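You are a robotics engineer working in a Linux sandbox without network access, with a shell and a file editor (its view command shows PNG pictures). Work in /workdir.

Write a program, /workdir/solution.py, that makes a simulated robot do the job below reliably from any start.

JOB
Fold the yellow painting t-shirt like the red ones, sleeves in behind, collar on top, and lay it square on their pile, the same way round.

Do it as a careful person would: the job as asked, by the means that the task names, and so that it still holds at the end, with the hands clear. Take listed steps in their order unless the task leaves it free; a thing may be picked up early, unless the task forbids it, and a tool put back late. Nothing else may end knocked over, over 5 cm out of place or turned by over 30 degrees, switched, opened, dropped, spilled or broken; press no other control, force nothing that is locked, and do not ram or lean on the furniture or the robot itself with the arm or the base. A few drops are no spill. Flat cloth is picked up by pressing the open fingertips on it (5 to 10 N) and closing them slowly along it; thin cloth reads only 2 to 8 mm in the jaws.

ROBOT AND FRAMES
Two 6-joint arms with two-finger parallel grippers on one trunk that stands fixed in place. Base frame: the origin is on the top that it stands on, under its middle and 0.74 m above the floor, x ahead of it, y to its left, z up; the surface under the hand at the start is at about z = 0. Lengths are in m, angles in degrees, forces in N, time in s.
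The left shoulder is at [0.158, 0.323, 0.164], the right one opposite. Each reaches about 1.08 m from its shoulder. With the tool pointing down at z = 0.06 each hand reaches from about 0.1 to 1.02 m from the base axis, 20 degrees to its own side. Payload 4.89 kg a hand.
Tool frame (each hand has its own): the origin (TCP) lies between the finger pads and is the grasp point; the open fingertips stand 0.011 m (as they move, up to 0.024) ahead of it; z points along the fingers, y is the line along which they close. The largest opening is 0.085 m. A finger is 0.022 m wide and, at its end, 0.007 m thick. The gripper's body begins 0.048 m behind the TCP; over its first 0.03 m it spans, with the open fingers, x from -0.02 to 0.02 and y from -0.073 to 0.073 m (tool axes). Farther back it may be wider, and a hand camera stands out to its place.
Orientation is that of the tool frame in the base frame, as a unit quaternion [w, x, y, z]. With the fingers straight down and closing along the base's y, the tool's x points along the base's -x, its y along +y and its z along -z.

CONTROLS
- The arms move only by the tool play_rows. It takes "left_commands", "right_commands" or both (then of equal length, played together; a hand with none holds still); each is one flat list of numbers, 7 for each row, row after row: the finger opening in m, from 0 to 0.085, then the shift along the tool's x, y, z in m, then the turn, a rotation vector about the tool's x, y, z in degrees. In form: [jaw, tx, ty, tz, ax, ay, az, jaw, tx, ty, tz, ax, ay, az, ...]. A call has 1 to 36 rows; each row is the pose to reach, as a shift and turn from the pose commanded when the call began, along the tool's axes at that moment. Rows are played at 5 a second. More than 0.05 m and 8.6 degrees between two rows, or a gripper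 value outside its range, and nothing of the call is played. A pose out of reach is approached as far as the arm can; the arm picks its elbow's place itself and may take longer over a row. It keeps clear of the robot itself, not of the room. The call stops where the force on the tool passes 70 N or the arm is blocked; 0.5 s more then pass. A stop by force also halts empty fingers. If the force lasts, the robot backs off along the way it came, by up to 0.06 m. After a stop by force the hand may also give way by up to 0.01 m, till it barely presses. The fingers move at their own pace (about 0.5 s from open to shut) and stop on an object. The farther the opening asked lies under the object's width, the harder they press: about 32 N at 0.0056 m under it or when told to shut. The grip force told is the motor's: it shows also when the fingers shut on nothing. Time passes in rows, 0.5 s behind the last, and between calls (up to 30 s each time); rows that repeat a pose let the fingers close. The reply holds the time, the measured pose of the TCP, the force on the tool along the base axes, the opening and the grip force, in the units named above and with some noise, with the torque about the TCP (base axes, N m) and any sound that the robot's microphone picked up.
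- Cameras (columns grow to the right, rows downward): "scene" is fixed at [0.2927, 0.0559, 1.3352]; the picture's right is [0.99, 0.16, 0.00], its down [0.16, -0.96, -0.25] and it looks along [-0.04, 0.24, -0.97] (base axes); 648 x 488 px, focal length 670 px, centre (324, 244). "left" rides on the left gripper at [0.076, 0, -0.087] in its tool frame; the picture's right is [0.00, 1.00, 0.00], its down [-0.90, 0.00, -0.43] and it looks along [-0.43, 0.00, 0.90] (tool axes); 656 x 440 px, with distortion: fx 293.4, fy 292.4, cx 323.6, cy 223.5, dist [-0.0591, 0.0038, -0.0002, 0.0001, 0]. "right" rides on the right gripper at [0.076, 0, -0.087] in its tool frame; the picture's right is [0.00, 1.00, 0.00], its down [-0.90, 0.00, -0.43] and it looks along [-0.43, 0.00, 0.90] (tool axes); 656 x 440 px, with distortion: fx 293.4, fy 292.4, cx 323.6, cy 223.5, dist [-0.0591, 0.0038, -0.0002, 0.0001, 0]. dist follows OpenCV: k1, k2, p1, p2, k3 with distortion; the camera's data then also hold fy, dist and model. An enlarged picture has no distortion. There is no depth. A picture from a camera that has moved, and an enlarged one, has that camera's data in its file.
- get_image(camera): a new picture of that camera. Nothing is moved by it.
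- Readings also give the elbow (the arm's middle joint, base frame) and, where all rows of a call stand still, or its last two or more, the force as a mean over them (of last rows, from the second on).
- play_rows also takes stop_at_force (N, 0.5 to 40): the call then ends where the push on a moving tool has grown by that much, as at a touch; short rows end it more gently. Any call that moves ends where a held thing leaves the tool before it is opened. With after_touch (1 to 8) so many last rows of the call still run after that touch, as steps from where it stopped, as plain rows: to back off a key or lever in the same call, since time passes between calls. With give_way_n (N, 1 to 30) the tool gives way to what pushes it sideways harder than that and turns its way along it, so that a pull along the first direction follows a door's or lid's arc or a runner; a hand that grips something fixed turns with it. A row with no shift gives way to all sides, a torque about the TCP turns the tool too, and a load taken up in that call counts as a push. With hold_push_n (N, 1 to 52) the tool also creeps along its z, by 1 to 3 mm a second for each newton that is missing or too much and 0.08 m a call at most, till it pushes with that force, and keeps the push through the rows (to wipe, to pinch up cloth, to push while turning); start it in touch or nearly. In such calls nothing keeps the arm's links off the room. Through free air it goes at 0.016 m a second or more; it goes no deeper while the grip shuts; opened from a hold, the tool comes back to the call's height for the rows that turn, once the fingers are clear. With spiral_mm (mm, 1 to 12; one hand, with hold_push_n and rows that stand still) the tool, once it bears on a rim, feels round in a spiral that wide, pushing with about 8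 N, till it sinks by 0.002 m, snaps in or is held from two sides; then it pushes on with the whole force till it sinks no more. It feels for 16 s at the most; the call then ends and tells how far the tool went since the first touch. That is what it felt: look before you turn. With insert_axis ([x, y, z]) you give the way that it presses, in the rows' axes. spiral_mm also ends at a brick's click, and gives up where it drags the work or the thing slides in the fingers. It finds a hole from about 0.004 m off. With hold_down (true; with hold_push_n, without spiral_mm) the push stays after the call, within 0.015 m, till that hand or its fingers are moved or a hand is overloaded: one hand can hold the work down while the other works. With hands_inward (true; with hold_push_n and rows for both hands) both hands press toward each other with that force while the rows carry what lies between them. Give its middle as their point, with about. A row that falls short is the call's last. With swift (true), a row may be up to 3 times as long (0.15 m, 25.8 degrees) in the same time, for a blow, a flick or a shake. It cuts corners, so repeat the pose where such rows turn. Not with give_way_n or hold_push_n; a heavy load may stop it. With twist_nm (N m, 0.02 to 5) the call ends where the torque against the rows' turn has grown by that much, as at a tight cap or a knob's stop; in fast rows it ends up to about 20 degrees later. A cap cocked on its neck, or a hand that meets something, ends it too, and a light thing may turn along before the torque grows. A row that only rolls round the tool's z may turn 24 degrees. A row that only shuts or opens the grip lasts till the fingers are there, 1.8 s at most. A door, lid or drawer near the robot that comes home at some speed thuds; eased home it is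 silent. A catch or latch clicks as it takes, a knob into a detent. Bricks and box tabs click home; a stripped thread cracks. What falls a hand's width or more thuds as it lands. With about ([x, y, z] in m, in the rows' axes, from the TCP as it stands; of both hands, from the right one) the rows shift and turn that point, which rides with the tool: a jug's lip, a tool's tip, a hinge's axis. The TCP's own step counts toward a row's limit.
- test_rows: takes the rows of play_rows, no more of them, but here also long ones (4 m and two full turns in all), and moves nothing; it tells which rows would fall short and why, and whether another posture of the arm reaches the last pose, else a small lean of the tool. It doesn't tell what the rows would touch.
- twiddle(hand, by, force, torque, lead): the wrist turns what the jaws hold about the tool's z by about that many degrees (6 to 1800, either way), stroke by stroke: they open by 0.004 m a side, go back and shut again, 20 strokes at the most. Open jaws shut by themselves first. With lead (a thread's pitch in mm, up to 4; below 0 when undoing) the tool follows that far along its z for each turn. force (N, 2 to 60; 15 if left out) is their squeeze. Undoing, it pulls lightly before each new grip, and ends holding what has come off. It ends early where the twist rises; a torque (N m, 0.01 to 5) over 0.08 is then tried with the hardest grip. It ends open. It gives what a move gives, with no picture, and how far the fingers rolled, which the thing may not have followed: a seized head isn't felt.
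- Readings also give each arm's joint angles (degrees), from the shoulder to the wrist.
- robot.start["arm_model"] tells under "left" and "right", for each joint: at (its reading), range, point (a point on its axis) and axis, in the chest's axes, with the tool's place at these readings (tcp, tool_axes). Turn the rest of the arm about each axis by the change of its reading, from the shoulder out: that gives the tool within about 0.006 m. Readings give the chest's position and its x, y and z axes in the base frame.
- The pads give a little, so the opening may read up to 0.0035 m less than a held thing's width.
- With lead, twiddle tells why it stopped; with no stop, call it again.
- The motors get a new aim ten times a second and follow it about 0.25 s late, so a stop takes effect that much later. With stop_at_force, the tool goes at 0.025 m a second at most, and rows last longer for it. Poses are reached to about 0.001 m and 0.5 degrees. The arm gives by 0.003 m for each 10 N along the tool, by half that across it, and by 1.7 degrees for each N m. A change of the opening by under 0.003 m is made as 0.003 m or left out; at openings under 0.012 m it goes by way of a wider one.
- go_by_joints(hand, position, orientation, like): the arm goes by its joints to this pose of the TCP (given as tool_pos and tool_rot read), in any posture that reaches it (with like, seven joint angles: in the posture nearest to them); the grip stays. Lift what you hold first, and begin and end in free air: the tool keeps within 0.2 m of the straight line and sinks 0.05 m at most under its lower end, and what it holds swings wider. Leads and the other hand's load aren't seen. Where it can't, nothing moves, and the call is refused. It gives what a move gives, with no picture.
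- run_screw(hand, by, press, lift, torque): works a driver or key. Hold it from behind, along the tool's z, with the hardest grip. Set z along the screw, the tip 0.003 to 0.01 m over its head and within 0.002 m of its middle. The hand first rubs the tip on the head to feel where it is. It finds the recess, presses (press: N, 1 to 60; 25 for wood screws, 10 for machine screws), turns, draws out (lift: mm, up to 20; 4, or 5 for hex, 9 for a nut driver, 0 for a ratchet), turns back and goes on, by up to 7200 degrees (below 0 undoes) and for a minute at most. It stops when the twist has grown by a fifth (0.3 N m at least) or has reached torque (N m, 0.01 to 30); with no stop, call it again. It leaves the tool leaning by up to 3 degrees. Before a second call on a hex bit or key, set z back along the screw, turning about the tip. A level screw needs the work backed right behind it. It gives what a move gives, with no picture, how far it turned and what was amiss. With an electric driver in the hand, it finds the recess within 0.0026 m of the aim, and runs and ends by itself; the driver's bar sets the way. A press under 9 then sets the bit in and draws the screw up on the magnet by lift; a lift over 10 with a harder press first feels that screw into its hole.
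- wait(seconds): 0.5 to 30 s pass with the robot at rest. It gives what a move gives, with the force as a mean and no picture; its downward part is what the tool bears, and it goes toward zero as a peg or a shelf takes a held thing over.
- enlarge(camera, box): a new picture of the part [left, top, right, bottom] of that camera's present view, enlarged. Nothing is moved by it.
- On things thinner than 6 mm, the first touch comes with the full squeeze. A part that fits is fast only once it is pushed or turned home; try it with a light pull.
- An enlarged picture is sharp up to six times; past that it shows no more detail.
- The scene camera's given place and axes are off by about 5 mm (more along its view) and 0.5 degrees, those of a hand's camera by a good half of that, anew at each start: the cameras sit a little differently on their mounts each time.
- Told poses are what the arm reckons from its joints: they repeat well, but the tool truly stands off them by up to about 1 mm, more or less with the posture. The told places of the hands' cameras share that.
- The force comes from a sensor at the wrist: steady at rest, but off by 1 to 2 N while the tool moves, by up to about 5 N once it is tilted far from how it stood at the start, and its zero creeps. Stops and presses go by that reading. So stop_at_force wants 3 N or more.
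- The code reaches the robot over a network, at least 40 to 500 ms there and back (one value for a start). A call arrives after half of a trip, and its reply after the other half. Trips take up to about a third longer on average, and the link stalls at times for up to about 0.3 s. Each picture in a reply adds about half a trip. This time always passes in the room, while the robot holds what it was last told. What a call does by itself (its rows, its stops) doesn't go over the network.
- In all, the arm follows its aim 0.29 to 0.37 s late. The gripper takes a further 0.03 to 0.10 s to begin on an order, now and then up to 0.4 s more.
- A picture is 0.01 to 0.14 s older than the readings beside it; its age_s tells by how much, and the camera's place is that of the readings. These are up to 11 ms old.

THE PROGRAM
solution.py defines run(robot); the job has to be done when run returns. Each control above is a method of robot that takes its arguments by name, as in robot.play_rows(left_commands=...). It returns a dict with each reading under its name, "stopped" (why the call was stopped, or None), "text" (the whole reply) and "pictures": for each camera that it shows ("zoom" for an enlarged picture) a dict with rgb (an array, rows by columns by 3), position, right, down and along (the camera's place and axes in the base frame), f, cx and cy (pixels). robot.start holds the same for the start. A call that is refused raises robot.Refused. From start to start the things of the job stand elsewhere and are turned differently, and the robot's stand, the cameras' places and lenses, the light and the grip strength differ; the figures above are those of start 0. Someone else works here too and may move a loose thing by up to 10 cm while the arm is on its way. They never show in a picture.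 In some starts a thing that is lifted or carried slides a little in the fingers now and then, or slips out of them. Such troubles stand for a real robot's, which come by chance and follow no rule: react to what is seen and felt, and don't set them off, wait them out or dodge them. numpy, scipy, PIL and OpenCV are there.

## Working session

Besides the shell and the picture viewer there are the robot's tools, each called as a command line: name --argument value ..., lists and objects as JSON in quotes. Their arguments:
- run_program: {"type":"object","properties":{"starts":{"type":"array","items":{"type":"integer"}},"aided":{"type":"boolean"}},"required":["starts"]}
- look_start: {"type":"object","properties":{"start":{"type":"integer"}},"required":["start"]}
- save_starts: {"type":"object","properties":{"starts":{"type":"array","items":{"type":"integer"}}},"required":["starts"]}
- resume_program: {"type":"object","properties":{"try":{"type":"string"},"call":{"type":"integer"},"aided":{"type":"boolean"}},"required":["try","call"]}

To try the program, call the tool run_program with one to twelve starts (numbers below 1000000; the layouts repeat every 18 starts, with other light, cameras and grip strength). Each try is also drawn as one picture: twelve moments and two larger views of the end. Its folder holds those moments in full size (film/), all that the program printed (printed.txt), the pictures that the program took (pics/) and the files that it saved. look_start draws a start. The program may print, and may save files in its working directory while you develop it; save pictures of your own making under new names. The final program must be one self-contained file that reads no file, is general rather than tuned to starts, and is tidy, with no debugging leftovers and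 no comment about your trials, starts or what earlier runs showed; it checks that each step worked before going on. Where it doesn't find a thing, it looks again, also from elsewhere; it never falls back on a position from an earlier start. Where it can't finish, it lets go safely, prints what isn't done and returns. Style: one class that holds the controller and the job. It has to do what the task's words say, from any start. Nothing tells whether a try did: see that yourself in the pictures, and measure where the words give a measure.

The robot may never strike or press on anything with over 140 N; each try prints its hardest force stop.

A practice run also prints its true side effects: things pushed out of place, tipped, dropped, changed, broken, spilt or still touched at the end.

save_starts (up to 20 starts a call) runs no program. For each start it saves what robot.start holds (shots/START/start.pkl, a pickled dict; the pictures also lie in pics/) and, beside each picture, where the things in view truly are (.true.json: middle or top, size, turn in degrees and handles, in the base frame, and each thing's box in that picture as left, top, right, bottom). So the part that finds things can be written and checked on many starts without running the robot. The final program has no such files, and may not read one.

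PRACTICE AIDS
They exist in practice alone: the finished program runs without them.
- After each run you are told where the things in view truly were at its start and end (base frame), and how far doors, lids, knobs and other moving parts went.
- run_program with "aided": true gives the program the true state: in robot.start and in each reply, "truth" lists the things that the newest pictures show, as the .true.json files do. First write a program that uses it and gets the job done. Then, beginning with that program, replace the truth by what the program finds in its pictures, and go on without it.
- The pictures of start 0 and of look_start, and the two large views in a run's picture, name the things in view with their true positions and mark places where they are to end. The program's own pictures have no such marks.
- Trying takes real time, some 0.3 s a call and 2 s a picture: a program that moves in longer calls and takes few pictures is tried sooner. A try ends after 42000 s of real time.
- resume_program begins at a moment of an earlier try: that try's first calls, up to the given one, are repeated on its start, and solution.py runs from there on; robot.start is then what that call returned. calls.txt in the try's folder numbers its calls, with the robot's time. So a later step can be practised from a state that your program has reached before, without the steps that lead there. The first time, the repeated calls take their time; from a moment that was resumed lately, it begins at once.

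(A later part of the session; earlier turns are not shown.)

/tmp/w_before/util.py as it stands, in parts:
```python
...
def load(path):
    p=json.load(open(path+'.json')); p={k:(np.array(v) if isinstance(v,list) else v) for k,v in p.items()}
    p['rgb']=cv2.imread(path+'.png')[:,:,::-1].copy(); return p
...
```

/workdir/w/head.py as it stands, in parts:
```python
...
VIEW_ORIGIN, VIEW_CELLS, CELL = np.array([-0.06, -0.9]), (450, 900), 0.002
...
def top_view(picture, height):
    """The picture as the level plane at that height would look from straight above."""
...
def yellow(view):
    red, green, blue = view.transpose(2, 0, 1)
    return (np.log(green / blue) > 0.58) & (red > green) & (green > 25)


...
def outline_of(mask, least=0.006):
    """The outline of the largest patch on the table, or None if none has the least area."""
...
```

```bash
cd /workdir/w; cat see.py cloth.py
```

```text
    # Seeing

    def picture(self, camera):
        return self.robot.get_image(camera=camera)["pictures"][camera]

    def views(self, hand, spot, radius):
        """Steps that put the hand's camera over the spot, with nothing of the arms in its way."""
        height = radius / 0.42
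        cone = np.array([[[*(spot + share * radius * heading(angle)), (1 - share) * height, 0.01]
                          for share in (0.4, 0.6, 0.8) for angle in range(0, 360, 30)]])
        for yaw in SIDE[hand] * np.array([0, -40, 40, -80]):
            looking = pose((0, 0), 0, yaw, 11.5 * heading(yaw), OPEN)
            tcp, turns = tool_frames(looking[None])
            looking[:3] = [*spot, height] - tcp[0] - turns[0] @ CAMERA
            for route in self.alone(hand, [looking]):
                rows = self.keep_off_wall(np.array([[route[0][LEFT], route[0][RIGHT]]]), 0)
                if abs(rows[0, hand, 4] - looking[4]) < 6 and self.room(rows, cone) >= 0:
                    yield route

    def look(self, spot, radius):
        """A picture that shows the table within the radius of the spot, from as straight above
        as a hand can get."""
        near = RIGHT if spot[1] < -0.2 else LEFT
        for out, hand in itertools.product((0, 0.05, 0.1, 0.15), (near, 1 - near)):
            if self.reach(self.views(hand, spot + out * X, radius + out / 3)):
                return self.picture(NAME[hand])
        raise RuntimeError("the arms find no way to look at the table")

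    def find(self, colour, spot, radius, height):
        """A top view and the outline in it of the thing of that colour, which is looked for at
        the spot and then all over the table."""
        for spot, size in ((spot, radius), *((WORK_SPOT + y * Y, 0.26) for y in (0, 0.45, -0.45))):
            for _ in range(3):
                view = top_view(self.look(spot, size), height)
                outline = outline_of(colour(view))
                if outline is None:
                    break
                centre = (outline.min(axis=0) + outline.max(axis=0)) / 2
                if np.linalg.norm(centre - spot) < 0.06 and size == radius:
                    return view, outline
                spot, size = centre, radius
        raise RuntimeError(f"nothing {colour.__name__} is to be seen on the table")

    @property
    def level(self):
        """The height of what the shirt lies on."""
        return PILE_HEIGHT if self.lies == "on the pile" else 0.0

    def find_shirt(self, radius=0.245, thickness=0.006):
        view, outline = self.find(yellow, self.shirt, radius, self.level + thickness)
        self.shirt = (outline.min(axis=0) + outline.max(axis=0)) / 2
        return view, outline

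    def shirt_frame(self, shape, outline):
        """The frame in which the shape lies on the shirt, or None if the shirt is not so shaped."""
        hem = extreme(outline, -self.facing * X)[0]
        frame, gaps = fit(shape, outline, np.array([hem, middle(outline)[1], bearing(self.facing * X)]))
        return frame if gaps.mean() < 0.011 and gaps.max() < 0.035 else None

    def find_pile(self, spot):
        """Measure the frame of the top red shirt: its middle, and the way from collar to fold."""
        ring = np.array([(-0.092, 0) + radius * heading(angle) for radius in np.arange(0.03, 0.065, 0.003)
                         for angle in range(-60, 61, 5)])
        for radius in (0.17, 0.22):
            view, outline = self.find(red, spot, radius, 0.034)
            creases = np.abs(cv2.Laplacian(cv2.GaussianBlur(np.log(view[..., 0]), (0, 0), 1), cv2.CV_32F))
            spot, _, angle = cv2.minAreaRect(outline.astype(np.float32))
            fits = [fit(PILE_SHAPE, outline, np.array([*spot, angle + turn])) for turn in range(0, 360, 90)]
            scores = [sample(creases, to_table(frame, ring)).mean() / (gaps.mean() + 0.002) for frame, gaps in fits]
            frame, gaps = fits[np.argmax(scores)]
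            if gaps.mean() < 0.006:
                self.pile = frame
                return
            spot = middle(outline)
        raise RuntimeError("the red shirts do not show as a neat pile")

    def still_there(self, hand, place, outline):
        """Whether the hand's camera shows the cloth about the place as the outline has it."""
        spots = place + np.array([radius * heading(angle) for radius in (0.01, 0.02, 0.03, 0.04)
                                  for angle in range(0, 360, 15)])
        seen = yellow(top_view(self.picture(NAME[hand]), self.level + 0.008))
        return (sample(seen, spots) != sample(inside(outline), spots)).mean() < 0.3

    # Handling cloth

    def pinch(self, grips, drifts):
        """Press the open fingertips on the cloth and shut them along it while they drift."""
        before = {hand: self.read(hand, "wrist_force")[2] for hand in grips}
        opening = max(grip[6] for grip in grips.values())
        self.play([{hand: at_height(grip, self.level + 0.04) for hand, grip in grips.items()}])
        self.touch_down([{hand: at_height(self.at[hand], touching_height(self.at[hand], opening) - 0.0015)
                          for hand in grips}])
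        least = 3.5 if self.misses else -np.inf      # fingers astride a narrow tip bear on nothing
        for _ in range(3):
            push = {hand: self.read(hand, "wrist_force")[2] - before[hand] for hand in grips}
            amiss = {hand: force - 7.5 for hand, force in push.items() if not least < force < 14}
            if not amiss:
                break
            self.play([{hand: shifted(self.at[hand], rise=0.0004 * excess) for hand, excess in amiss.items()}])

        def shutting(hand, share, jaw):
            sinking = touching_height(self.at[hand], opening) - touching_height(self.at[hand], jaw)
            return shifted(self.at[hand], share * drifts[hand], 0.003 * share - sinking, jaw=jaw)

        jaws = [*np.arange(opening - 0.007, 0.0115, -0.007), 0, 0]
        self.play([{hand: shutting(hand, count / len(jaws), jaw) for hand in grips}
                   for count, jaw in enumerate(jaws, 1)])
        return all(self.has_cloth(hand) for hand in grips)

    def meets_evenly(self, grips):
        """Whether the leaning that the wall asks for leaves both fingers of each hand low."""
        step = np.array([grips.get(hand, self.at[hand]) for hand in HANDS])
        extra = self.keep_off_wall(step[None], 0)[0] - step
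        return all(abs(extra[hand, 4:6] @ heading(grip[3] + 90)) < 8 or grip[2] > 0 for hand, grip in grips.items())

    def take(self, routes, outline, drifts, purpose):
        """Pinch the cloth at the first step of the first route that can be followed, and return
        the rest of that route. Where the cloth is not there or not caught, return None."""
        def from_above(route):
            hover = {hand: at_height(p, max(p[2], HOVER_HEIGHT)) for hand, p in route[0].items()}
            return [hover, *route]

        route = self.reach(from_above(route) for route in routes if self.meets_evenly(route[0]))
        if not route:
            raise RuntimeError(f"the arms find no way to {purpose}")
        grips = {hand: p for hand, p in route[1].items() if p[2] < HOVER_HEIGHT}
        hand = min(grips)
        if self.still_there(hand, grips[hand][:2], outline):
            if self.pinch(grips, drifts):
                self.holding, self.misses = set(grips), 0
                self.lies = "heaped" if self.level else self.lies
                return route[2:]
            self.let_go()
        self.misses += 1
        if self.misses % 3 == 0:
            raise RuntimeError(f"the fingers did not catch the cloth to {purpose}")
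        return None

    @staticmethod
    def stroke(ends, onward, jaw=0.03):
        """A route that lets go at these poses and strokes the edge flat in the given direction."""
        moves = ((0.002, 0), (0.004, 0), (0.006, 0.001), (0.025, 0.005), (0.045, 0.01), (0.05, 0.05))
        return [{hand: shifted(end, by * onward, rise, jaw=jaw) for hand, end in ends.items()}
                for by, rise in moves]

    def release(self, route):
        self.holding = set()
        self.play(route)

    def let_go(self):
        """Open the shut hands where they are and draw them up."""
        shut = {hand: self.at[hand] for hand in HANDS if self.at[hand, 6] == 0}
        self.release(self.stroke(shut, 0 * X, 0.045))

    # Opening the shirt out

    def trailing(self, hand, yaw, turn):
        """Poses that hang the shirt from the hand and drag it down across the table."""
        yaw = nearest_turn(bearing(self.facing * X) + turn, yaw)
        return [pose(WORK_SPOT + self.facing * y * Y, height, yaw)
                for y, height in (*[(0.17, 0.57)] * 5, (0.17, 0.4), (-0.23, 0.03), (-0.27, 0.011))]

    @staticmethod
    def tip_grips(hand, outline, tip):
        """The poses in which the hand can pinch across the tip, each with its turn from the cloth."""
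        inward = unit(around(outline, tip, 0.045).mean(axis=0) - tip)
        return [(pose(tip + 0.02 * inward, 0, easy_yaw(hand, bearing(inward) + turn), lean * inward, 0.04), turn)
                for lean in (0, 20, 35) for turn in (0, 180)]

    def trail(self, outline, tips):
        """Hang the shirt from the first of the tips that a hand can take, and lay it out long."""
        def routes():
            for tip in tips:
                near = LEFT if tip[1] > 0 else RIGHT
                for hand in (near, 1 - near):
                    for grip, turn in self.tip_grips(hand, outline, tip):
                        lifted = shifted(grip, 0.2 * (WORK_SPOT - tip), 0.2, jaw=0)
                        yield from self.alone(hand, [grip, lifted, *self.trailing(hand, grip[3], turn)])

        route = self.take(routes(), outline, [0 * X] * 2, "lift the shirt")
        if route:
            self.lay_out(route)

    def lay_out(self, route):
        self.play(route)
        self.let_go()
        self.lies, self.shirt = "trailed", WORK_SPOT - 0.07 * self.facing * Y
        self.trails, self.spreads = self.trails + 1, 0

    def stretch(self, limit):
        """Draw the hands apart till the cloth between them is taut, and return their distance."""
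        def pull():
            return self.read(RIGHT, "wrist_force")[1] - self.read(LEFT, "wrist_force")[1]

        slack, span = pull(), self.at[LEFT, 1] - self.at[RIGHT, 1]
        while span < limit - 0.002:
            step = min(limit / 24, limit - span)
            self.play([{hand: shifted(self.at[hand], SIDE[hand] * step / 2 * Y) for hand in HANDS}])
            span += step
            if pull() > slack + 2.5:
                return span - limit / 32
        return span

    def hang_and_lay(self, outline, choices, inward, limit, up, down, onward):
        """Take the shirt with both hands, stretch it at the end of the way up and lay it along
        the way down, both given as (x, height). True if the hands caught it."""
        def level(way, span, yaws):
            return [{hand: pose((x, SIDE[hand] * span / 2), height, yaws[hand]) for hand in HANDS}
                    for x, height in way]

        def laying(span, yaws):
            route = level(down, span, yaws)
            return [*route, *self.stroke(route[-1], onward, 0.04)]

        def routes():
            for choice in choices:
                grips = {hand: grip for hand, (grip, _) in enumerate(choice)}
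                yaws = [nearest_turn(turn - 90 * side, grip[3]) for side, (grip, turn) in zip(SIDE, choice)]
                span = min(np.linalg.norm((grips[LEFT] - grips[RIGHT])[:2]), limit, 0.37)
                lifted = {hand: shifted(grip, rise=0.09, jaw=0) for hand, grip in grips.items()}
                yield [grips, lifted, *level([*up, up[-1]], span, yaws), *laying(limit, yaws)]

        route = self.take(routes(), outline, [0.009 * inward] * 2, "spread the shirt")
        if not route:
            return False
        self.play(route[:len(up) + 2])
        route = laying(self.stretch(limit), self.at[:, 3])
        self.play(route[:len(down)])
        self.release(route[len(down):])
        return True

    def spread(self, outline, direction):
        """Spread the shirt between its tip in that direction and the one farthest from it."""
        first = extreme(outline, direction)
        second = outline[np.argmax(np.linalg.norm(outline - first, axis=1))]
        tips = sorted((first, second), key=lambda tip: -tip[1])
        choices = sorted(itertools.product(*(self.tip_grips(hand, outline, tips[hand]) for hand in HANDS)),
                         key=lambda choice: sum(np.hypot(*grip[4:6]) + turn / 20 for grip, turn in choice))
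        out, end = min(0.64, self.edge + 0.08), min(0.235, self.edge - 0.302)
        up = (0.45, 0.28), (out, 0.4)
        down = (out - 0.01, 0.35), (out - 0.05, 0.265), (end + 0.11, 0.066), (end + 0.04, 0.016), (end, 0.011)
        if self.hang_and_lay(outline, choices, 0 * X, 0.46, up, down, 0 * X):
            self.lies, self.shirt = "spread", WORK_SPOT
            self.spreads += 1

    def lay_by_hem(self, outline, corners):
        """Hang the shirt from the corners of its hem and lay it flat, collar first."""
        across = unit(corners[LEFT] - corners[RIGHT])
        inward = heading(bearing(across) + 90)
        grips = [(pose(corners[hand] + 0.013 * inward - 0.016 * SIDE[hand] * across, 0,
                       easy_yaw(hand, bearing(-SIDE[hand] * across)), jaw=0.04), 0) for hand in HANDS]
        end, onward = (max(0.17, self.edge - 0.39), -X) if self.facing > 0 else (self.edge - 0.1, 0 * X)
        way = [(end + self.facing * x, height) for x, height in (
            (0.315, 0.33), (0.425, 0.476), (0.475, 0.476), (0.425, 0.406), (0.275, 0.246), (0.135, 0.096),
            (0.055, 0.021), (0, 0.011))]
        if self.hang_and_lay(outline, [grips], inward, 0.284, way[:3], way[3:], onward):
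            self.lies, self.shirt = "by the hem", np.array([end + 0.185 * self.facing, 0])

    def open_out(self):
        """Make the next move toward a shirt that lies flat and face down. True once it does."""
        if self.lies in ("on the pile", "trailed") and not self.return_pile():
            return False
        view, outline = self.find_shirt(0.17 if self.lies in ("heaped", "on the pile") else 0.245)
        tips, hem = tips_of(outline), far_hem(outline)
        if self.lies in ("by the hem", "askew"):
            face_up = painted(view, outline)
            if self.lies != "askew" and not face_up and self.shirt_frame(FLAT_SHAPE, outline) is not None:
                return True
            sleeve = extreme(outline, self.facing * np.array([0.5, 1 if face_up else -1]))
            self.trail(outline, [sleeve, *tips])
        elif self.lies == "heaped":
            self.trail(outline, np.roll(tips, -(self.misses // 3), axis=0))
        elif self.lies == "on the pile":
            self.trail(outline, [to_table(self.pile, (-0.06, 0.055 * side)) for side in SIDE])
        elif self.lies == "trailed":
            self.spread(outline, self.facing * Y)
        elif hem is not None:
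            self.lay_by_hem(outline, hem)
        elif area(outline) > 0.06 and self.spreads < 4:
            self.spread(outline, X)
        else:
            self.trail(outline, [extreme(outline, -self.facing * Y if self.trails % 2 else X), *tips])
        return False

    # Folding

    def fold(self, outline, choices, drifts, onward, purpose):
        """Turn an edge over. Each choice maps the hands to their grip, end pose and rise."""
        def routes():
            for choice in choices:
                arcs = together({hand: swing(shifted(grip, drifts[hand], 0.003), end, rise)
                                 for hand, (grip, end, rise) in choice.items()})
                yield [{hand: grip for hand, (grip, _, _) in choice.items()}, *arcs, *self.stroke(arcs[-1], onward)]

        route = self.take(routes(), outline, drifts, purpose)
        if route:
            self.play(route[:6])
            self.release(route[6:])
        return bool(route)

    def fold_side(self, side):
        """Fold one side, with its sleeve, onto the back: first side 1, then side -1."""
        outline = self.find_shirt()[1]
        frame = self.shirt_frame(FLAT_SHAPE[side * FLAT_SHAPE[:, 1] > -0.07], outline)
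        if frame is None:
            raise RuntimeError("the shirt does not lie flat")
        frame = centre_line(outline, frame, 0.032 if side < 0 else 0)
        ahead, inward = axes(frame) * [[self.facing], [-side]]
        local = to_frame(frame, outline) * [1, side]
        edge = local[np.abs(local[:, 0] - 0.055) < 0.006, 1].max()
        upper = local[local[:, 0] > 0.26]
        level, cuff = upper[upper[:, 1] > upper[:, 1].max() - 0.012].mean(axis=0)
        moves = [(0.055, edge, 0.188 - edge, 0.015, 0.024, 0),
                 (level, cuff, 0.185 - cuff, 0.015 if side > 0 else 0.028, 0.55 * (cuff - 0.115), 20)]
        near = LEFT if inward[1] < 0 else RIGHT

        def choice(splay, *turns):
            result = {}
            for hand, turn, move in zip((near, 1 - near), turns, moves[::self.facing]):
                along, start, end, height, rise, lean = move
                yaw, apart = easy_yaw(hand, bearing(ahead) + turn), splay * (hand != near) * ahead
                result[hand] = (pose(to_table(frame, (along, side * (start - 0.005))), 0, yaw, apart, 0.04),
                                pose(to_table(frame, (along, side * end)), height, yaw, apart + lean * inward), rise)
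            return result

        choices = itertools.starmap(choice, itertools.product((0, 12, 24), (180, 0), (180, 0)))
        done = self.fold(outline, choices, [0.009 * inward] * 2, 0.8 * inward, "fold a side in")
        self.shirt = self.shirt + 0.05 * done * inward
        return done

    def fold_up(self):
        """Take the hem next to its two creases and fold it up onto the back."""
        outline = self.find_shirt()[1]
        frame = self.shirt_frame(STRIP_SHAPE, outline)
        if frame is None:
            raise RuntimeError("the sides are not folded in straight")
        onward, crease = axes(frame)[0], to_frame(frame, outline)[:, 0].max() - LENGTH + 0.004

        def choice(pitch, splay, lean):
            result = {}
            for hand, grip in self.edge_grips(frame, outline, splay).items():
                along, across = to_frame(frame, grip[:2])
                end = to_table(frame, (2 * crease - along - 0.02, across))
                result[hand] = (shifted(grip, lean=pitch * onward), pose(end, 0.03, grip[3], grip[4:6] + lean * onward), 0.115)
            return result

        choices = itertools.starmap(choice, itertools.product((0, 5), (0, 8), (20, 5)))
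        done = self.fold(outline, choices, [0.016 * onward] * 2, 0.5 * onward, "fold the hem up")
        self.shirt = self.shirt + 0.1 * done * onward
        return done
```

```bash
cd /workdir/w; cat pile.py shim.py x4.py x5.py; cat ll.sh g5.py sq.py util.py
```

```text
    # The pile

    @staticmethod
    def track(start, goal, count):
        """The frames along the arc that carries the start frame into the goal frame."""
        turn = nearest_turn(goal[2] - start[2], 0)
        shares = np.linspace(0, 1, count)
        spin = 1j * np.radians(turn + 1e-3)
        path = complex(*(goal - start)[:2]) * np.expm1(spin * shares) / np.expm1(spin)
        return start + np.c_[path.real, path.imag, turn * shares]

    def clearance(self, pile):
        """How far a pile in that frame keeps off the arms' bases, the shirt and the table's end."""
        x, y = to_table(pile, [*itertools.product(*np.linspace(-0.5, 0.5, 5) * [[LENGTH], [WIDTH]])]).T
        bases = min(np.hypot(x - arm["base"][0], y - arm["base"][1]).min() for arm in self.arms)
        return min(bases - 0.11, np.abs(y).min() - 0.17, self.edge - (0.012 if self.facing > 0 else 0.05) - x.max())

    def pushes(self, start, goal):
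        """Routes on which open fingers, low against one face of the pile, steer it to the goal."""
        frames = self.track(start, goal, 9)
        step = to_frame(start, self.track(start, goal, 200)[1, :2])
        face = 90 * round(bearing(step) / 90)
        skew = np.radians(bearing(step) - face)
        bend = np.radians(frames[-1, 2] - frames[0, 2]) / (199 * np.linalg.norm(step) + 1e-6)
        if abs(skew) > 0.42 or abs(bend) > 2.5:
            return
        clear = [self.clearance(frame) + 0.003 for frame in frames]
        if min(clear) < min(0, clear[0] - 0.003, clear[-1] - 0.003):
            return
        depth = (WIDTH if face % 180 else LENGTH) / 2
        contact = -depth * np.tan(skew) - 0.0064 * bend / np.cos(skew)
        contact -= np.clip(contact, -0.025, 0.025)

        def pushing(hand, turn, frame, back, height):
            ahead = frame[2] + face
            place = frame[:2] - (depth + back) * heading(ahead) + contact * heading(ahead + 90)
            yaw = easy_yaw(hand, start[2] + face + turn) + frame[2] - start[2]
            return pose(place, height, yaw, -22 * heading(ahead), OPEN)

        near = LEFT if start[1] + goal[1] > 0 else RIGHT
        for hand, turn in itertools.product((near, 1 - near), (180, 0)):
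            route = [pushing(hand, turn, start, 0.036, 0.088), pushing(hand, turn, start, 0.031, 0),
                     *(pushing(hand, turn, frame, 0.001, -0.004) for frame in frames),
                     pushing(hand, turn, frames[-1], 0.031, 0), pushing(hand, turn, frames[-1], 0.041, 0.088)]
            yield from self.alone(hand, route)

    def can_slide(self, start, goal):
        return any(map(self.within_reach, self.pushes(start, goal)))

    def places_for(self, pile):
        """Frames to which the pile might be slid, none farther aside than it, the nearest first."""
        frames = [np.array([x, pile[1] - np.sign(pile[1]) * inward, pile[2] + turn]) for x in np.arange(0.32, 0.54, 0.03)
                  for inward in np.arange(0, 0.37, 0.04) for turn in range(-36, 37, 12)]
        return sorted((frame for frame in frames if self.clearance(frame) > 0),
                      key=lambda frame: np.linalg.norm((frame - pile) * [1, 1, 0.004]))

    def first_leg(self, start, home):
        """Where to slide the pile first to get it about home in two pushes at most, or None."""
        goals = [home + (x, 0, turn) for x in (0, 0.018, -0.018) for turn in (0, 8, -8)]
        direct = (goal for goal in goals if self.can_slide(start, goal))
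        halts = (halt for halt in self.places_for(home) if np.linalg.norm((halt - start)[:2]) > 0.04
                 and self.can_slide(start, halt) and any(self.can_slide(halt, goal) for goal in goals))
        return next(itertools.chain(direct, halts), None)

    def slide(self, goal):
        route = self.reach(self.pushes(self.pile, goal))
        if not route:
            raise RuntimeError("the arms find no way to slide the pile")
        self.play(route[1:2])
        self.play(route[2:-2], 0.02)
        self.play(route[-2:])
        self.pile = goal

    def layings(self, pile, span, margin):
        """Routes on which two hands, the span apart, hang the folded shirt over the collar end of
        the pile and lay it along it, with at least the margin of room. A style of leaning is the
        pitch of both hands, and how far the nearer and the farther one lean apart."""
        onward, across = axes(pile) * [[1], [self.facing]]
        near = LEFT if pile[1] > 0 else RIGHT

        def step(along, height, style):
            pitch, splays = style[0], {near: style[1], 1 - near: style[2]}
            return {hand: pose(pile[:2] + (along - LENGTH / 2) * onward + SIDE[hand] * span / 2 * across,
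                               PILE_HEIGHT + height, easy_yaw(hand, bearing(-SIDE[hand] * across)),
                               pitch * onward + splays[hand] * SIDE[hand] * across) for hand in HANDS}

        def fits(along, height, style):
            cloth = np.array([[[*to_table(pile, (share * along - LENGTH / 2, aside)),
                                PILE_HEIGHT + 0.015 + share * height, 0.03]
                               for share in np.linspace(0, 1, 6) for aside in np.linspace(-0.08, 0.08, 5)]])
            return self.room(np.array([list(step(along, height, style).values())]), cloth) >= margin

        def styles(pitches, *places):
            every = (np.array([pitch, *splays]) for splays in ((5, 5), (-5, 20), (-18, 38)) for pitch in pitches)
            return list(itertools.islice((s for s in every if all(fits(*place, s) for place in places)), 3))

        lasts = styles((10, 0, 25, -10, 45), (0.197, 0.016), (0.247, 0.066))
        firsts = lasts and styles((20, 35, 0, 50, -20, -35), (0, 0.235), (0.005, 0.19))
        for first, last in itertools.product(firsts, lasts):
            route = [step(along, height, first + share * (last - first)) for along, height, share in (
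                (0, 0.235, 0), (0.005, 0.19, 0), (0.1, 0.1, 0.45), (0.18, 0.035, 0.9), (0.197, 0.016, 1))]
            beside = {hand: shifted(p, 0.05 * X - 0.12 * SIDE[near] * Y, 0.015) for hand, p in route[0].items()}
            route = [beside, *route, *self.stroke(route[-1], onward)]
            if self.within_reach(route):
                yield route

    def fetch_pile(self):
        """Slide the pile to where both hands can work over it. True once it need or can not move."""
        self.find_pile(self.pile[:2])
        if any(self.layings(self.pile, 0.13, 0.005)):
            return True
        home = self.pile if self.home is None else self.home
        places = [goal for goal in self.places_for(self.pile) if self.can_slide(self.pile, goal)]
        goals = [goal for margin in (0.02, 0.012) for goal in places if any(self.layings(goal, 0.13, margin))]
        goals.sort(key=lambda goal: not self.can_slide(goal, home))
        goal = next((goal for goal in goals if self.first_leg(goal, home) is not None), None)
        if goal is not None:
            self.home = home
            self.slide(goal)
        return goal is None

    def return_pile(self):
        """Slide the pile back toward where it stood. True once it is there."""
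        if self.home is None:
            return True
        if self.lies == "on the pile":
            self.pile = self.top_shirt()[2]
        else:
            self.find_pile(self.pile[:2])
        x, y, turn = self.pile - self.home
        if np.hypot(x, y) < 0.03 and abs(nearest_turn(turn, 0)) < 16:
            return True
        goal = self.first_leg(self.pile, self.home)
        if goal is None:
            raise RuntimeError("the arms find no way to slide the pile back")
        self.slide(goal)
        return False

    def pile_moved(self):
        """Whether a hand's camera shows red well outside the place where the pile was last seen."""
        outlines = [outline_of(red(top_view(self.picture(name), 0.025)), 0.002) for name in NAME]
        return any(overhang(outline, self.pile).max() > 0.02 for outline in outlines if outline is not None)

    def edge_grips(self, frame, outline, splay):
        """Grips near both ends of the edge from which the frame points into the cloth."""
        along, across = to_frame(frame, outline).T
        grips = {}
        for hand in HANDS:
            side = SIDE[hand] * self.facing
            place = (side * across)[np.abs(along - 0.03) < 0.012].max() - 0.02
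            edge = along[np.abs(side * across - place) < 0.006].min()
            outward = side * axes(frame)[1]
            grips[hand] = pose(to_table(frame, (edge + 0.0085, side * place)), 0,
                               easy_yaw(hand, bearing(-outward)), splay * outward, 0.047)
        return grips

    def stack(self):
        """Lift the folded shirt by its fold and lay it, turned over, on the pile."""
        outline = self.find_shirt(0.17, 0.012)[1]
        frame, gaps = fit(PILE_SHAPE, outline, np.array([*middle(outline), bearing(-self.facing * X)]))
        excess = overhang(outline, frame).sum(axis=0) + [0.008, 0.003]
        if gaps.mean() > 0.014 or np.abs(excess).max() > 0.024 or sticking_out(outline) > 0.024:
            raise RuntimeError("the shirt is not folded neatly")
        if not any(self.fetch_pile() for _ in range(3)):
            return False
        frame = np.array([*to_table(frame, (LENGTH / 2, 0)), frame[2] + 180])
        inward = axes(frame)[0]

        def routes():
            for splay in (0, 8, 16):
                grips = self.edge_grips(frame, outline, splay)
                lift = [{hand: shifted(grip, by * inward, rise, lean * inward, 0) for hand, grip in grips.items()}
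                        for by, rise, lean in ((0.03, 0.07, 0), (0.1, 0.16, 0), (0.14, 0.29, 20))]
                for laying in self.layings(self.pile, np.linalg.norm((grips[LEFT] - grips[RIGHT])[:2]), 0):
                    yield [grips, *lift, *laying]

        route = self.take(routes(), outline, [0.009 * inward] * 2, "carry the shirt to the pile")
        if not route:
            return False
        self.play([*route[:5], *[route[4]] * 3])
        if self.pile_moved():
            back = {hand: shifted(lifted, -0.02 * inward, -0.05) for hand, lifted in route[0].items()}
            self.play([*route[3::-1], back])
            self.release(self.stroke(back, -inward))
            return False
        self.play(route[5:9], 0.025)
        self.release(route[9:])
        self.lies = "on the pile"
        return True

    def top_shirt(self):
        """The view, the outline and the frame of the yellow shirt on the pile."""
        self.shirt = self.pile[:2]
        view, outline = self.find_shirt(0.17, 0.012)
        return view, outline, fit(PILE_SHAPE, outline, np.array([*middle(outline), self.pile[2]]))[0]

    def check_stack(self):
        """Make sure that the shirt lies face up and square on the pile."""
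        view, outline, _ = self.top_shirt()
        sides, with_pile = (overhang(o, self.pile) for o in (outline, outline_of(yellow(view) | red(view))))
        collar = to_frame(self.pile, collar_of(outline, -axes(self.pile)[0])) * Y
        if np.abs([*sides, sides.sum(axis=0), *with_pile, collar]).max() > 0.024 or not painted(view, outline):
            raise RuntimeError("the shirt does not lie square on the pile")
        self.stacked = True
        return True

    # The job

    def survey(self):
        """Find the pile and the shirt. The collars on the pile point to the wall."""
        scene = self.picture("scene")
        pile, shirt = (outline_of(colour(top_view(scene, 0.03)), 0.003) for colour in (red, yellow))
        self.shirt = WORK_SPOT if shirt is None else middle(shirt)
        self.find_pile(WORK_SPOT if pile is None else middle(pile))
        self.facing = 1 if heading(self.pile[2])[0] > 0 else -1
        return True

    def put_down(self):
        """After a mishap, lay what a hand still holds out on the table, and open both hands."""
        held = [hand for hand in self.holding if self.has_cloth(hand)]
        self.lies = {"trailed": "heaped", "spread": "heaped", "by the hem": "askew"}.get(self.lies, self.lies)
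        self.holding = set(held[:1])
        for hand in self.holding:
            self.play([{1 - hand: shifted(self.at[1 - hand], jaw=0.045)}] * 3)
            routes = (route for turn in (0, 180) for route in self.alone(hand, self.trailing(hand, self.at[hand, 3], turn)))
            route = self.reach(routes)
            if route:
                return self.lay_out(route)
        return self.let_go()

    def clear_hands(self):
        return self.reach([{LEFT: left, RIGHT: right}] for left, right in zip(*map(self.parking_places, HANDS)))

    def carry_out(self, steps, moves):
        """Repeat each step till it reports success; after a mishap begin again with the first.
        True if all steps were done within so many moves."""
        done, mishap = 0, False
        for move in range(moves + 2):
            try:
                if mishap:
                    self.put_down()
                mishap = False
                if done == len(steps) or move >= moves:
                    break
                done += bool(steps[done]())
            except RuntimeError as trouble:
                print(f"Starting over: {trouble}.")
                done, mishap = 0, True
        return done == len(steps)

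    def do_job(self):
        if self.carry_out([self.survey], 3):
            self.carry_out([self.open_out, lambda: self.fold_side(1), lambda: self.fold_side(-1), self.fold_up,
                            self.stack, self.check_stack], MOVES)
        if not self.stacked:
            print("Not done: the yellow shirt does not lie folded on the pile.")
        if not self.carry_out([self.return_pile], 8):
            print("Not done: the pile is not back in its place.")
        self.carry_out([self.clear_hands], 2)


# ---------------------------------------------------------------- development only
import pickle, time, traceback
np.set_printoptions(suppress=True, precision=3, linewidth=200)
class Spy:
    def __init__(s, robot):
        s.r = robot; s.Refused = robot.Refused; s.start = dict(robot.start); s.t0 = time.time(); s.t = s.start['t']; s.truth = s.start.get('truth'); s.n = 0; s.seen = {}
        if 'arm_model' not in s.start: s.start['arm_model'] = pickle.load(open('/workdir/shots/0/start.pkl', 'rb'))['arm_model']
    def log(s, *a): print('[%5.1f|%4.0f|%3d]' % (s.t, time.time() - s.t0, s.n), *a, flush=True, file=open('log.txt', 'a'))
    def once(s, key, text):
        if s.seen.get(key) != text: s.log('   ', key, text)
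        s.seen[key] = text
    def show(s):
        for t in s.truth or []:
            if 'paint' in t['name']: s.once('own', f"{t['own_corners']} neck {t['neck']} open {t['lies_open']} top {t['top_z']}"); s.once('corners', t.get('corners'))
            if 'red t' in t['name']: s.once('red%d' % (t['centre'][2] > 0.02), f"{t['centre']} {t['yaw'] - 90}")
    def __getattr__(s, name):
        def call(**k):
            r = getattr(s.r, name)(**k); s.n += 1; s.t = r.get('t', s.t); s.truth = r.get('truth', s.truth)
            if name == 'play_rows':
                n = len(next(iter(k.values()))) // 7
                s.log('rows', n, *[f"{h[0]}{np.round(r[h+'_tool_pos'],3)} F{r[h+'_wrist_force']} w{r[h+'_width']}" for h in NAME if h + '_commands' in k], (r['stopped'] or '')[:150], ' '.join(l[:150] for l in r['text'].split('\n') if 'short' in l or 'sound' in l))
            elif name == 'test_rows':
                if 'short' in r['text']: s.log('test', r['text'][:130].replace('\n', ' '))
            else:
                s.log(name, k.get('camera', ''))
                if name == 'get_image': s.show()
            return r
        return call
def spied(robot):
    spy = Spy(robot); s = ShirtFolder(spy)
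    def wrap(name, result=True):
        f = getattr(s, name)
        def g(*a, **k):
            if not result: spy.log('>>', name, s.lies)
            if name == 'check_stack': spy.log('   pile', s.pile)
            try: r = f(*a, **k)
            except RuntimeError as e: spy.log('!!', name, e); raise
            if result: spy.log('<<', name, r if name != 'find_pile' else s.pile)
            return r
        setattr(s, name, g)
    for n in 'open_out trail spread lay_by_hem fold_side fold_up fetch_pile slide stack check_stack return_pile put_down'.split(): wrap(n, False)
    for n in 'pile_moved still_there pinch stretch shirt_frame find_pile'.split(): wrap(n)
    return spy, s
def run(robot):
    spy,s=spied(robot); s.do_job()
class Stop(Exception): pass
import os
def run(robot):
    spy,s=spied(robot); st=int(os.getcwd().split('start')[1]); pd=s.put_down; cs=s.check_stack; oo=s.open_out; n=[0]
    def stop():
        if s.lies!='on the pile': raise Stop
        n[0]=max(n[0],4); return pd()
    def open_out():
        n[0]+=1
        if n[0]>7: raise Stop
        return oo()
    def check_stack():
        cs()
        if st in (156,160,167): s.stacked=False; raise RuntimeError('drill')
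        return True
    s.open_out=open_out; s.put_down=stop; s.check_stack=check_stack
    try: s.do_job()
    except Stop: print('stopped at first mishap')
#!/bin/bash
for d in /workdir/runs/$1_start*; do s=${d##*start}; echo -n "$s "; ./lg.sh $1 $s 110 | sed -E 's/[0-9]+:test[^;]*;( short[^;]*;)?/t/g; s/[0-9]+://g; s/stretch //g; s/rows [^;]*;/F;/g; s/fold_side;fold_side;fold_up;stack;fetch_pile/FOLD/; s/trail;spread;(0.[0-9]+);spread;(0.[0-9]+);lay_by_hem;0.[0-9]+/OPEN(\1 \2)/' | tr '\n' ' ' | cut -c1-420; echo; done
# packet on the table and on the pile
from h1 import *
def box(v,fr):
    a,b=np.meshgrid(np.arange(0.16,-0.16,-0.0008),np.arange(0.16,-0.16,-0.0008),indexing='ij'); P=(to_table(fr,np.dstack([a,b]))-VIEW_ORIGIN)/CELL
    im=np.clip(cv2.remap(v,P[...,1].astype(np.float32),P[...,0].astype(np.float32),cv2.INTER_CUBIC),0,255).astype(np.uint8)[:,:,::-1].copy()
    cv2.rectangle(im,(200-118,200-143),(200+118,200+143),(255,255,255),1); return im
rows=[]
for a in sys.argv[1:]:
    run='/workdir/runs/%s_start%s'%tuple(a.split(':')); st=int(a.split(':')[1]); f=-1 if st%18 in(3,7,11) else 1
    K=looks(run); L=open(run+'/log.txt').read().split('\n'); gi=[i for i,l in enumerate(L) if 'get_image' in l]; ims=[]
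    acts=[next((l for l in L[i::-1] if '>>' in l),'>> x').split('>> ')[1].split()[0] for i in gi]
    sti=[k for k in range(len(gi)) if acts[k]=='fetch_pile' and 'still_there' in K[k][2] and 'still_there' in L[gi[k]+1]+L[gi[k]+2]]; pk=[sti[-1]-1] if sti else [len(gi)-1] if acts[-1]=='fetch_pile' else []
    fp=[k for k,i in enumerate(gi) if acts[k]=='fetch_pile' and 'find_pile' in K[k][2]]
    ck=[k for k,i in enumerate(gi) if acts[k]=='check_stack']
    if pk:
        v=top_view(load(K[pk[-1]][0]),0.012); o=outline_of(yellow(v)); fr,g=fit(PILE_SHAPE,o,np.array([*middle(o),bearing(-f*X)]))
        print(a,'table',overhang(o,fr).round(3).tolist(),'gaps %.4f out %.3f'%(g.mean(),sticking_out(o))); ims.append(box(v,fr))
    if ck:
        pile=np.array(list(map(float,re.findall(r' pile \[(.*)\]','\n'.join(L))[-1].split())))
        ims.append(box(top_view(load(K[fp[-1]][0]),0.034),pile))
        v=top_view(load(K[ck[-1]][0]),PILE_HEIGHT+0.012); o=outline_of(yellow(v)); ims.append(box(v,pile))
        print(a,'pile',pile,overhang(o,pile).round(3).tolist(),'with red',overhang(outline_of(yellow(v)|red(v)),pile).round(3).tolist(),painted(v,o),'out %.3f'%sticking_out(o))
    if ims: cv2.putText(ims[0],a,(2,14),0,0.5,(255,0,255),1); rows+=ims+[0*ims[0]]*(3-len(ims))
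C=6 if len(rows)>9 else 3
while len(rows)%C: rows.append(0*rows[0])
im=np.vstack([np.hstack(rows[i:i+C]) for i in range(0,len(rows),C)]); s=min(1,1900/im.shape[1]); cv2.imwrite('/tmp/m.png',cv2.resize(im,None,fx=s,fy=s,interpolation=cv2.INTER_AREA))
# sq.py cols run:start[:from[:to]] ... : the looks of a run, labelled by next action
from h1 import *
ims=[]; cols=int(sys.argv[1]); R=125
for a in sys.argv[2:]:
    a=a.split(':'); K=[k for k in looks('/workdir/runs/%s_start%s'%(a[0],a[1])) if 'still_there' not in k[2] and 'find_pile' not in k[2] and 'scene' not in k[0] and k[2]]
    K=K[int(a[2]) if len(a)>2 else 0:int(a[3]) if len(a)>3 else None]
    for p,own,nxt in K:
        v=top_view(load(p),0.006); o=outline_of(yellow(v)); im=np.clip(v,0,255).astype(np.uint8)[:,:,::-1].copy(); px=lambda p:tuple(int(round(a)) for a in ((p-VIEW_ORIGIN)/CELL)[::-1])
        if o is None: continue
        for q,c in zip(own[:,:2],[(255,0,0),(255,0,0),(0,0,255),(0,0,255)]): cv2.circle(im,px(q),2,c,-1)
        im=cv2.getRectSubPix(im,(2*R,2*R),px((o.min(0)+o.max(0))/2))[::-1,::-1].copy(); cv2.putText(im,'%s %s %s'%(a[1],p[-8:-5].strip('_') if 'left' in p else p[-9:-6],nxt[3:19]),(2,12),0,0.42,(255,0,255),1); ims.append(im)
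    while len(ims)%cols: ims.append(0*ims[0])
im=np.vstack([np.hstack(ims[i:i+cols]) for i in range(0,len(ims),cols)]); s=min(1,1900/im.shape[1]); cv2.imwrite('/tmp/m.png',cv2.resize(im,None,fx=s,fy=s,interpolation=cv2.INTER_AREA))
import json,cv2,numpy as np,pickle
def load(path):
    p=json.load(open(path+'.json')); p={k:(np.array(v) if isinstance(v,list) else v) for k,v in p.items()}
    p['rgb']=cv2.imread(path+'.png')[:,:,::-1].copy(); return p
def start(i): return pickle.load(open(f'/workdir/shots/{i}/start.pkl','rb'))
def truth(i):
    out={}
    for c in ('scene','left','right'):
        for t in json.load(open(f'/workdir/shots/{i}/pics/000_{c}.true.json'))['things'] or []:
            if 'paint' in t['name']: out['shirt']=t
            if 'red t' in t['name']: out['top' if t['centre'][2]>0.02 else 'low']=t
    return out
```

```bash
cd /workdir/w; cat h1.py; grep -v ' rows ' ../runs/033_start165/log.txt | cut -c1-200 | tail -40; ls ../runs/033_start165/pics | head -40
```

```text
import sys,runpy,re,glob,ast; from util import *
G=runpy.run_path('/workdir/solution.py'); globals().update({k:v for k,v in G.items() if k[0]!='_'})
def looks(run):
    """(picture path, own corners, next action) for each picture"""
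    L=open(run+'/log.txt').read().split('\n'); P=sorted(p[:-4] for p in glob.glob(run+'/pics/*.png') if '/000_' not in p); k=0; out=[]; own=None
    for i,l in enumerate(L):
        if 'get_image' in l:
            m=re.search(r'own (\[\[.*\]\]) neck',L[i+1]); own=np.array(ast.literal_eval(m[1])) if m else own
            nxt=next((x for x in L[i+1:i+6] if '>>' in x or '<<' in x),'')
            out.append((P[k],own,nxt.split('] ',1)[-1])); k+=1
    return out
if __name__=='__main__':
  ims=[]
  for run in sorted(glob.glob('/workdir/runs/022_*')):
    for p,own,nxt in looks(run):
        if 'lay_by_hem' not in nxt: continue
        v=top_view(load(p),0.006); o=outline_of(yellow(v)); T=own[:2,:2][np.argsort(-own[:2,1])]
        print(p[14:].replace('/pics',''),*[(1000*(np.array([extreme(o,(1,k*s)) for s in SIDE])-T)*[[1,1],[1,-1]]).round().astype(int).tolist() for k in (0.6,1.2,2)],round(np.linalg.norm(T[0]-T[1]),3))
        im=np.clip(v,0,255).astype(np.uint8)[:,:,::-1].copy(); c=T.mean(0); im=cv2.resize(im,None,fx=2,fy=2,interpolation=cv2.INTER_CUBIC); px=lambda p:tuple(int(round(a)) for a in (2*(p-VIEW_ORIGIN)/CELL+0.5)[::-1])
        for t in T: cv2.circle(im,px(t),2,(255,0,0),-1)
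        for s in SIDE: cv2.circle(im,px(extreme(o,(1,1.2*s))),2,(0,0,255),-1)
        ims.append(cv2.getRectSubPix(im,(380,130),px(c-[0.02,0]))[::-1,::-1])
  while len(ims)%4: ims.append(0*ims[0])
  cv2.imwrite('/tmp/m.png',np.vstack([np.hstack(ims[i:i+4]) for i in range(0,len(ims),4)]))
[  0.0|   2|  1]     red1 [0.269, -0.588, 0.031] -178.0
[  0.0|   2|  1]     red0 [0.279, -0.584, 0.01] -181.0
[  4.0|   7|  4] get_image right
[  6.6|  11|  7] get_image right
[  6.6|  11|  7] << find_pile [  0.269  -0.587 181.943]
[  6.6|  11|  7] >> open_out heaped
[ 10.1|  15| 10] get_image right
[ 10.1|  16| 10] >> trail heaped
[ 15.8|  23| 13] get_image right
[ 15.8|  23| 13] << still_there True
[ 27.5| 445| 16] << pinch True
[ 37.8| 854| 18] >> open_out trailed
[ 37.8| 854| 18] >> return_pile trailed
[ 42.6| 881| 21] get_image left
[ 42.6| 881| 21]     own [[0.343, 0.026, 0.002], [0.304, -0.15, 0.011], [0.256, -0.088, 0.001], [0.321, 0.268, 0.013]] neck [0.292, 0.105, 0.015] open 0.38 top 0.05
[ 42.6| 881| 21]     corners [[0.306, 0.272, 0.014], [0.224, -0.103, 0.007], [0.365, -0.093, 0.005], [0.359, 0.291, 0.013]]
[ 42.6| 881| 21] >> spread trailed
[ 47.8| 887| 24] get_image left
[ 47.8| 887| 24] << still_there True
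[ 59.1|1238| 27] << pinch True
[ 68.4|1567| 33] << stretch 0.445625
[ 74.7|1738| 35] >> open_out spread
[ 78.9|1766| 38] get_image left
[ 78.9|1766| 38]     own [[0.414, -0.003, 0.01], [0.229, -0.245, 0.012], [0.516, -0.082, 0.003], [0.222, 0.192, 0.01]] neck [0.41, 0.156, 0.003] open 0.59 top 0.036
[ 78.9|1766| 38]     corners [[0.224, 0.234, 0.022], [0.229, -0.245, 0.012], [0.516, -0.093, 0.004], [0.459, 0.129, 0.002]]
[ 78.9|1766| 38] >> spread spread
[ 83.0|1770| 41] get_image left
[ 83.0|1770| 41] << still_there False
[ 83.0|1770| 41] >> open_out spread
[ 87.4|1775| 44] get_image left
[ 87.4|1775| 44] >> spread spread
[ 91.7|1780| 47] get_image left
[ 91.7|1780| 47] << still_there False
[ 91.7|1780| 47] >> open_out spread
[ 95.9|1784| 50] get_image left
[ 95.9|1784| 50] >> spread spread
[100.0|1789| 53] get_image left
[100.0|1789| 53] << still_there False
[100.0|1789| 53] !! spread the fingers did not catch the cloth to spread the shirt
[100.0|1789| 53] !! open_out the fingers did not catch the cloth to spread the shirt
000_left.json
000_left.png
000_right.json
000_right.png
000_scene.json
000_scene.png
001_scene.json
001_scene.png
004_right.json
004_right.png
008_right.json
008_right.png
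011_right.json
011_right.png
015_right.json
015_right.png
026_left.json
026_left.png
030_left.json
030_left.png
048_left.json
048_left.png
051_left.json
051_left.png
055_left.json
055_left.png
058_left.json
058_left.png
062_left.json
062_left.png
066_left.json
066_left.png
```

```bash
cd /workdir/w; grep -A4 '78.9|1766| 38\] >> spread' ../runs/033_start165/log.txt | cut -c1-220; python3 - <<'E'
from h1 import *
r='/workdir/runs/033_start165/pics/'
a=load(r+'048_left'); b=load(r+'051_left')
va=top_view(a,0.006); vb=top_view(b,0.008); o=outline_of(yellow(va))
ims=[]
for v in (va,vb):
    im=np.clip(v,0,255).astype(np.uint8)[:,:,::-1].copy()
    cv2.polylines(im,[np.round((o-VIEW_ORIGIN)/CELL).astype(np.int32)[:,::-1]],True,(255,0,0),1)
    ims.append(cv2.resize(im[80:330,280:620][::-1,::-1],(656,482)))
cv2.imwrite('/tmp/m.png',np.vstack([np.hstack([a['rgb'],b['rgb']])[:,:,::-1],np.hstack(ims)]))
print(a['position'],b['position'])
E
```

```text
[ 78.9|1766| 38] >> spread spread
[ 83.0|1769| 40] rows 12 l[0.219 0.222 0.104] F[0.3, -0.2, 0.1] w0.0401 r[ 0.5   -0.076  0.104] F[-0.2, 0.3, 0.2] w0.0401  
[ 83.0|1770| 41] get_image left
[ 83.0|1770| 41] << still_there False
[ 83.0|1770| 41] >> open_out spread
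[0.339 0.001 0.582] [0.192 0.293 0.19 ]
```

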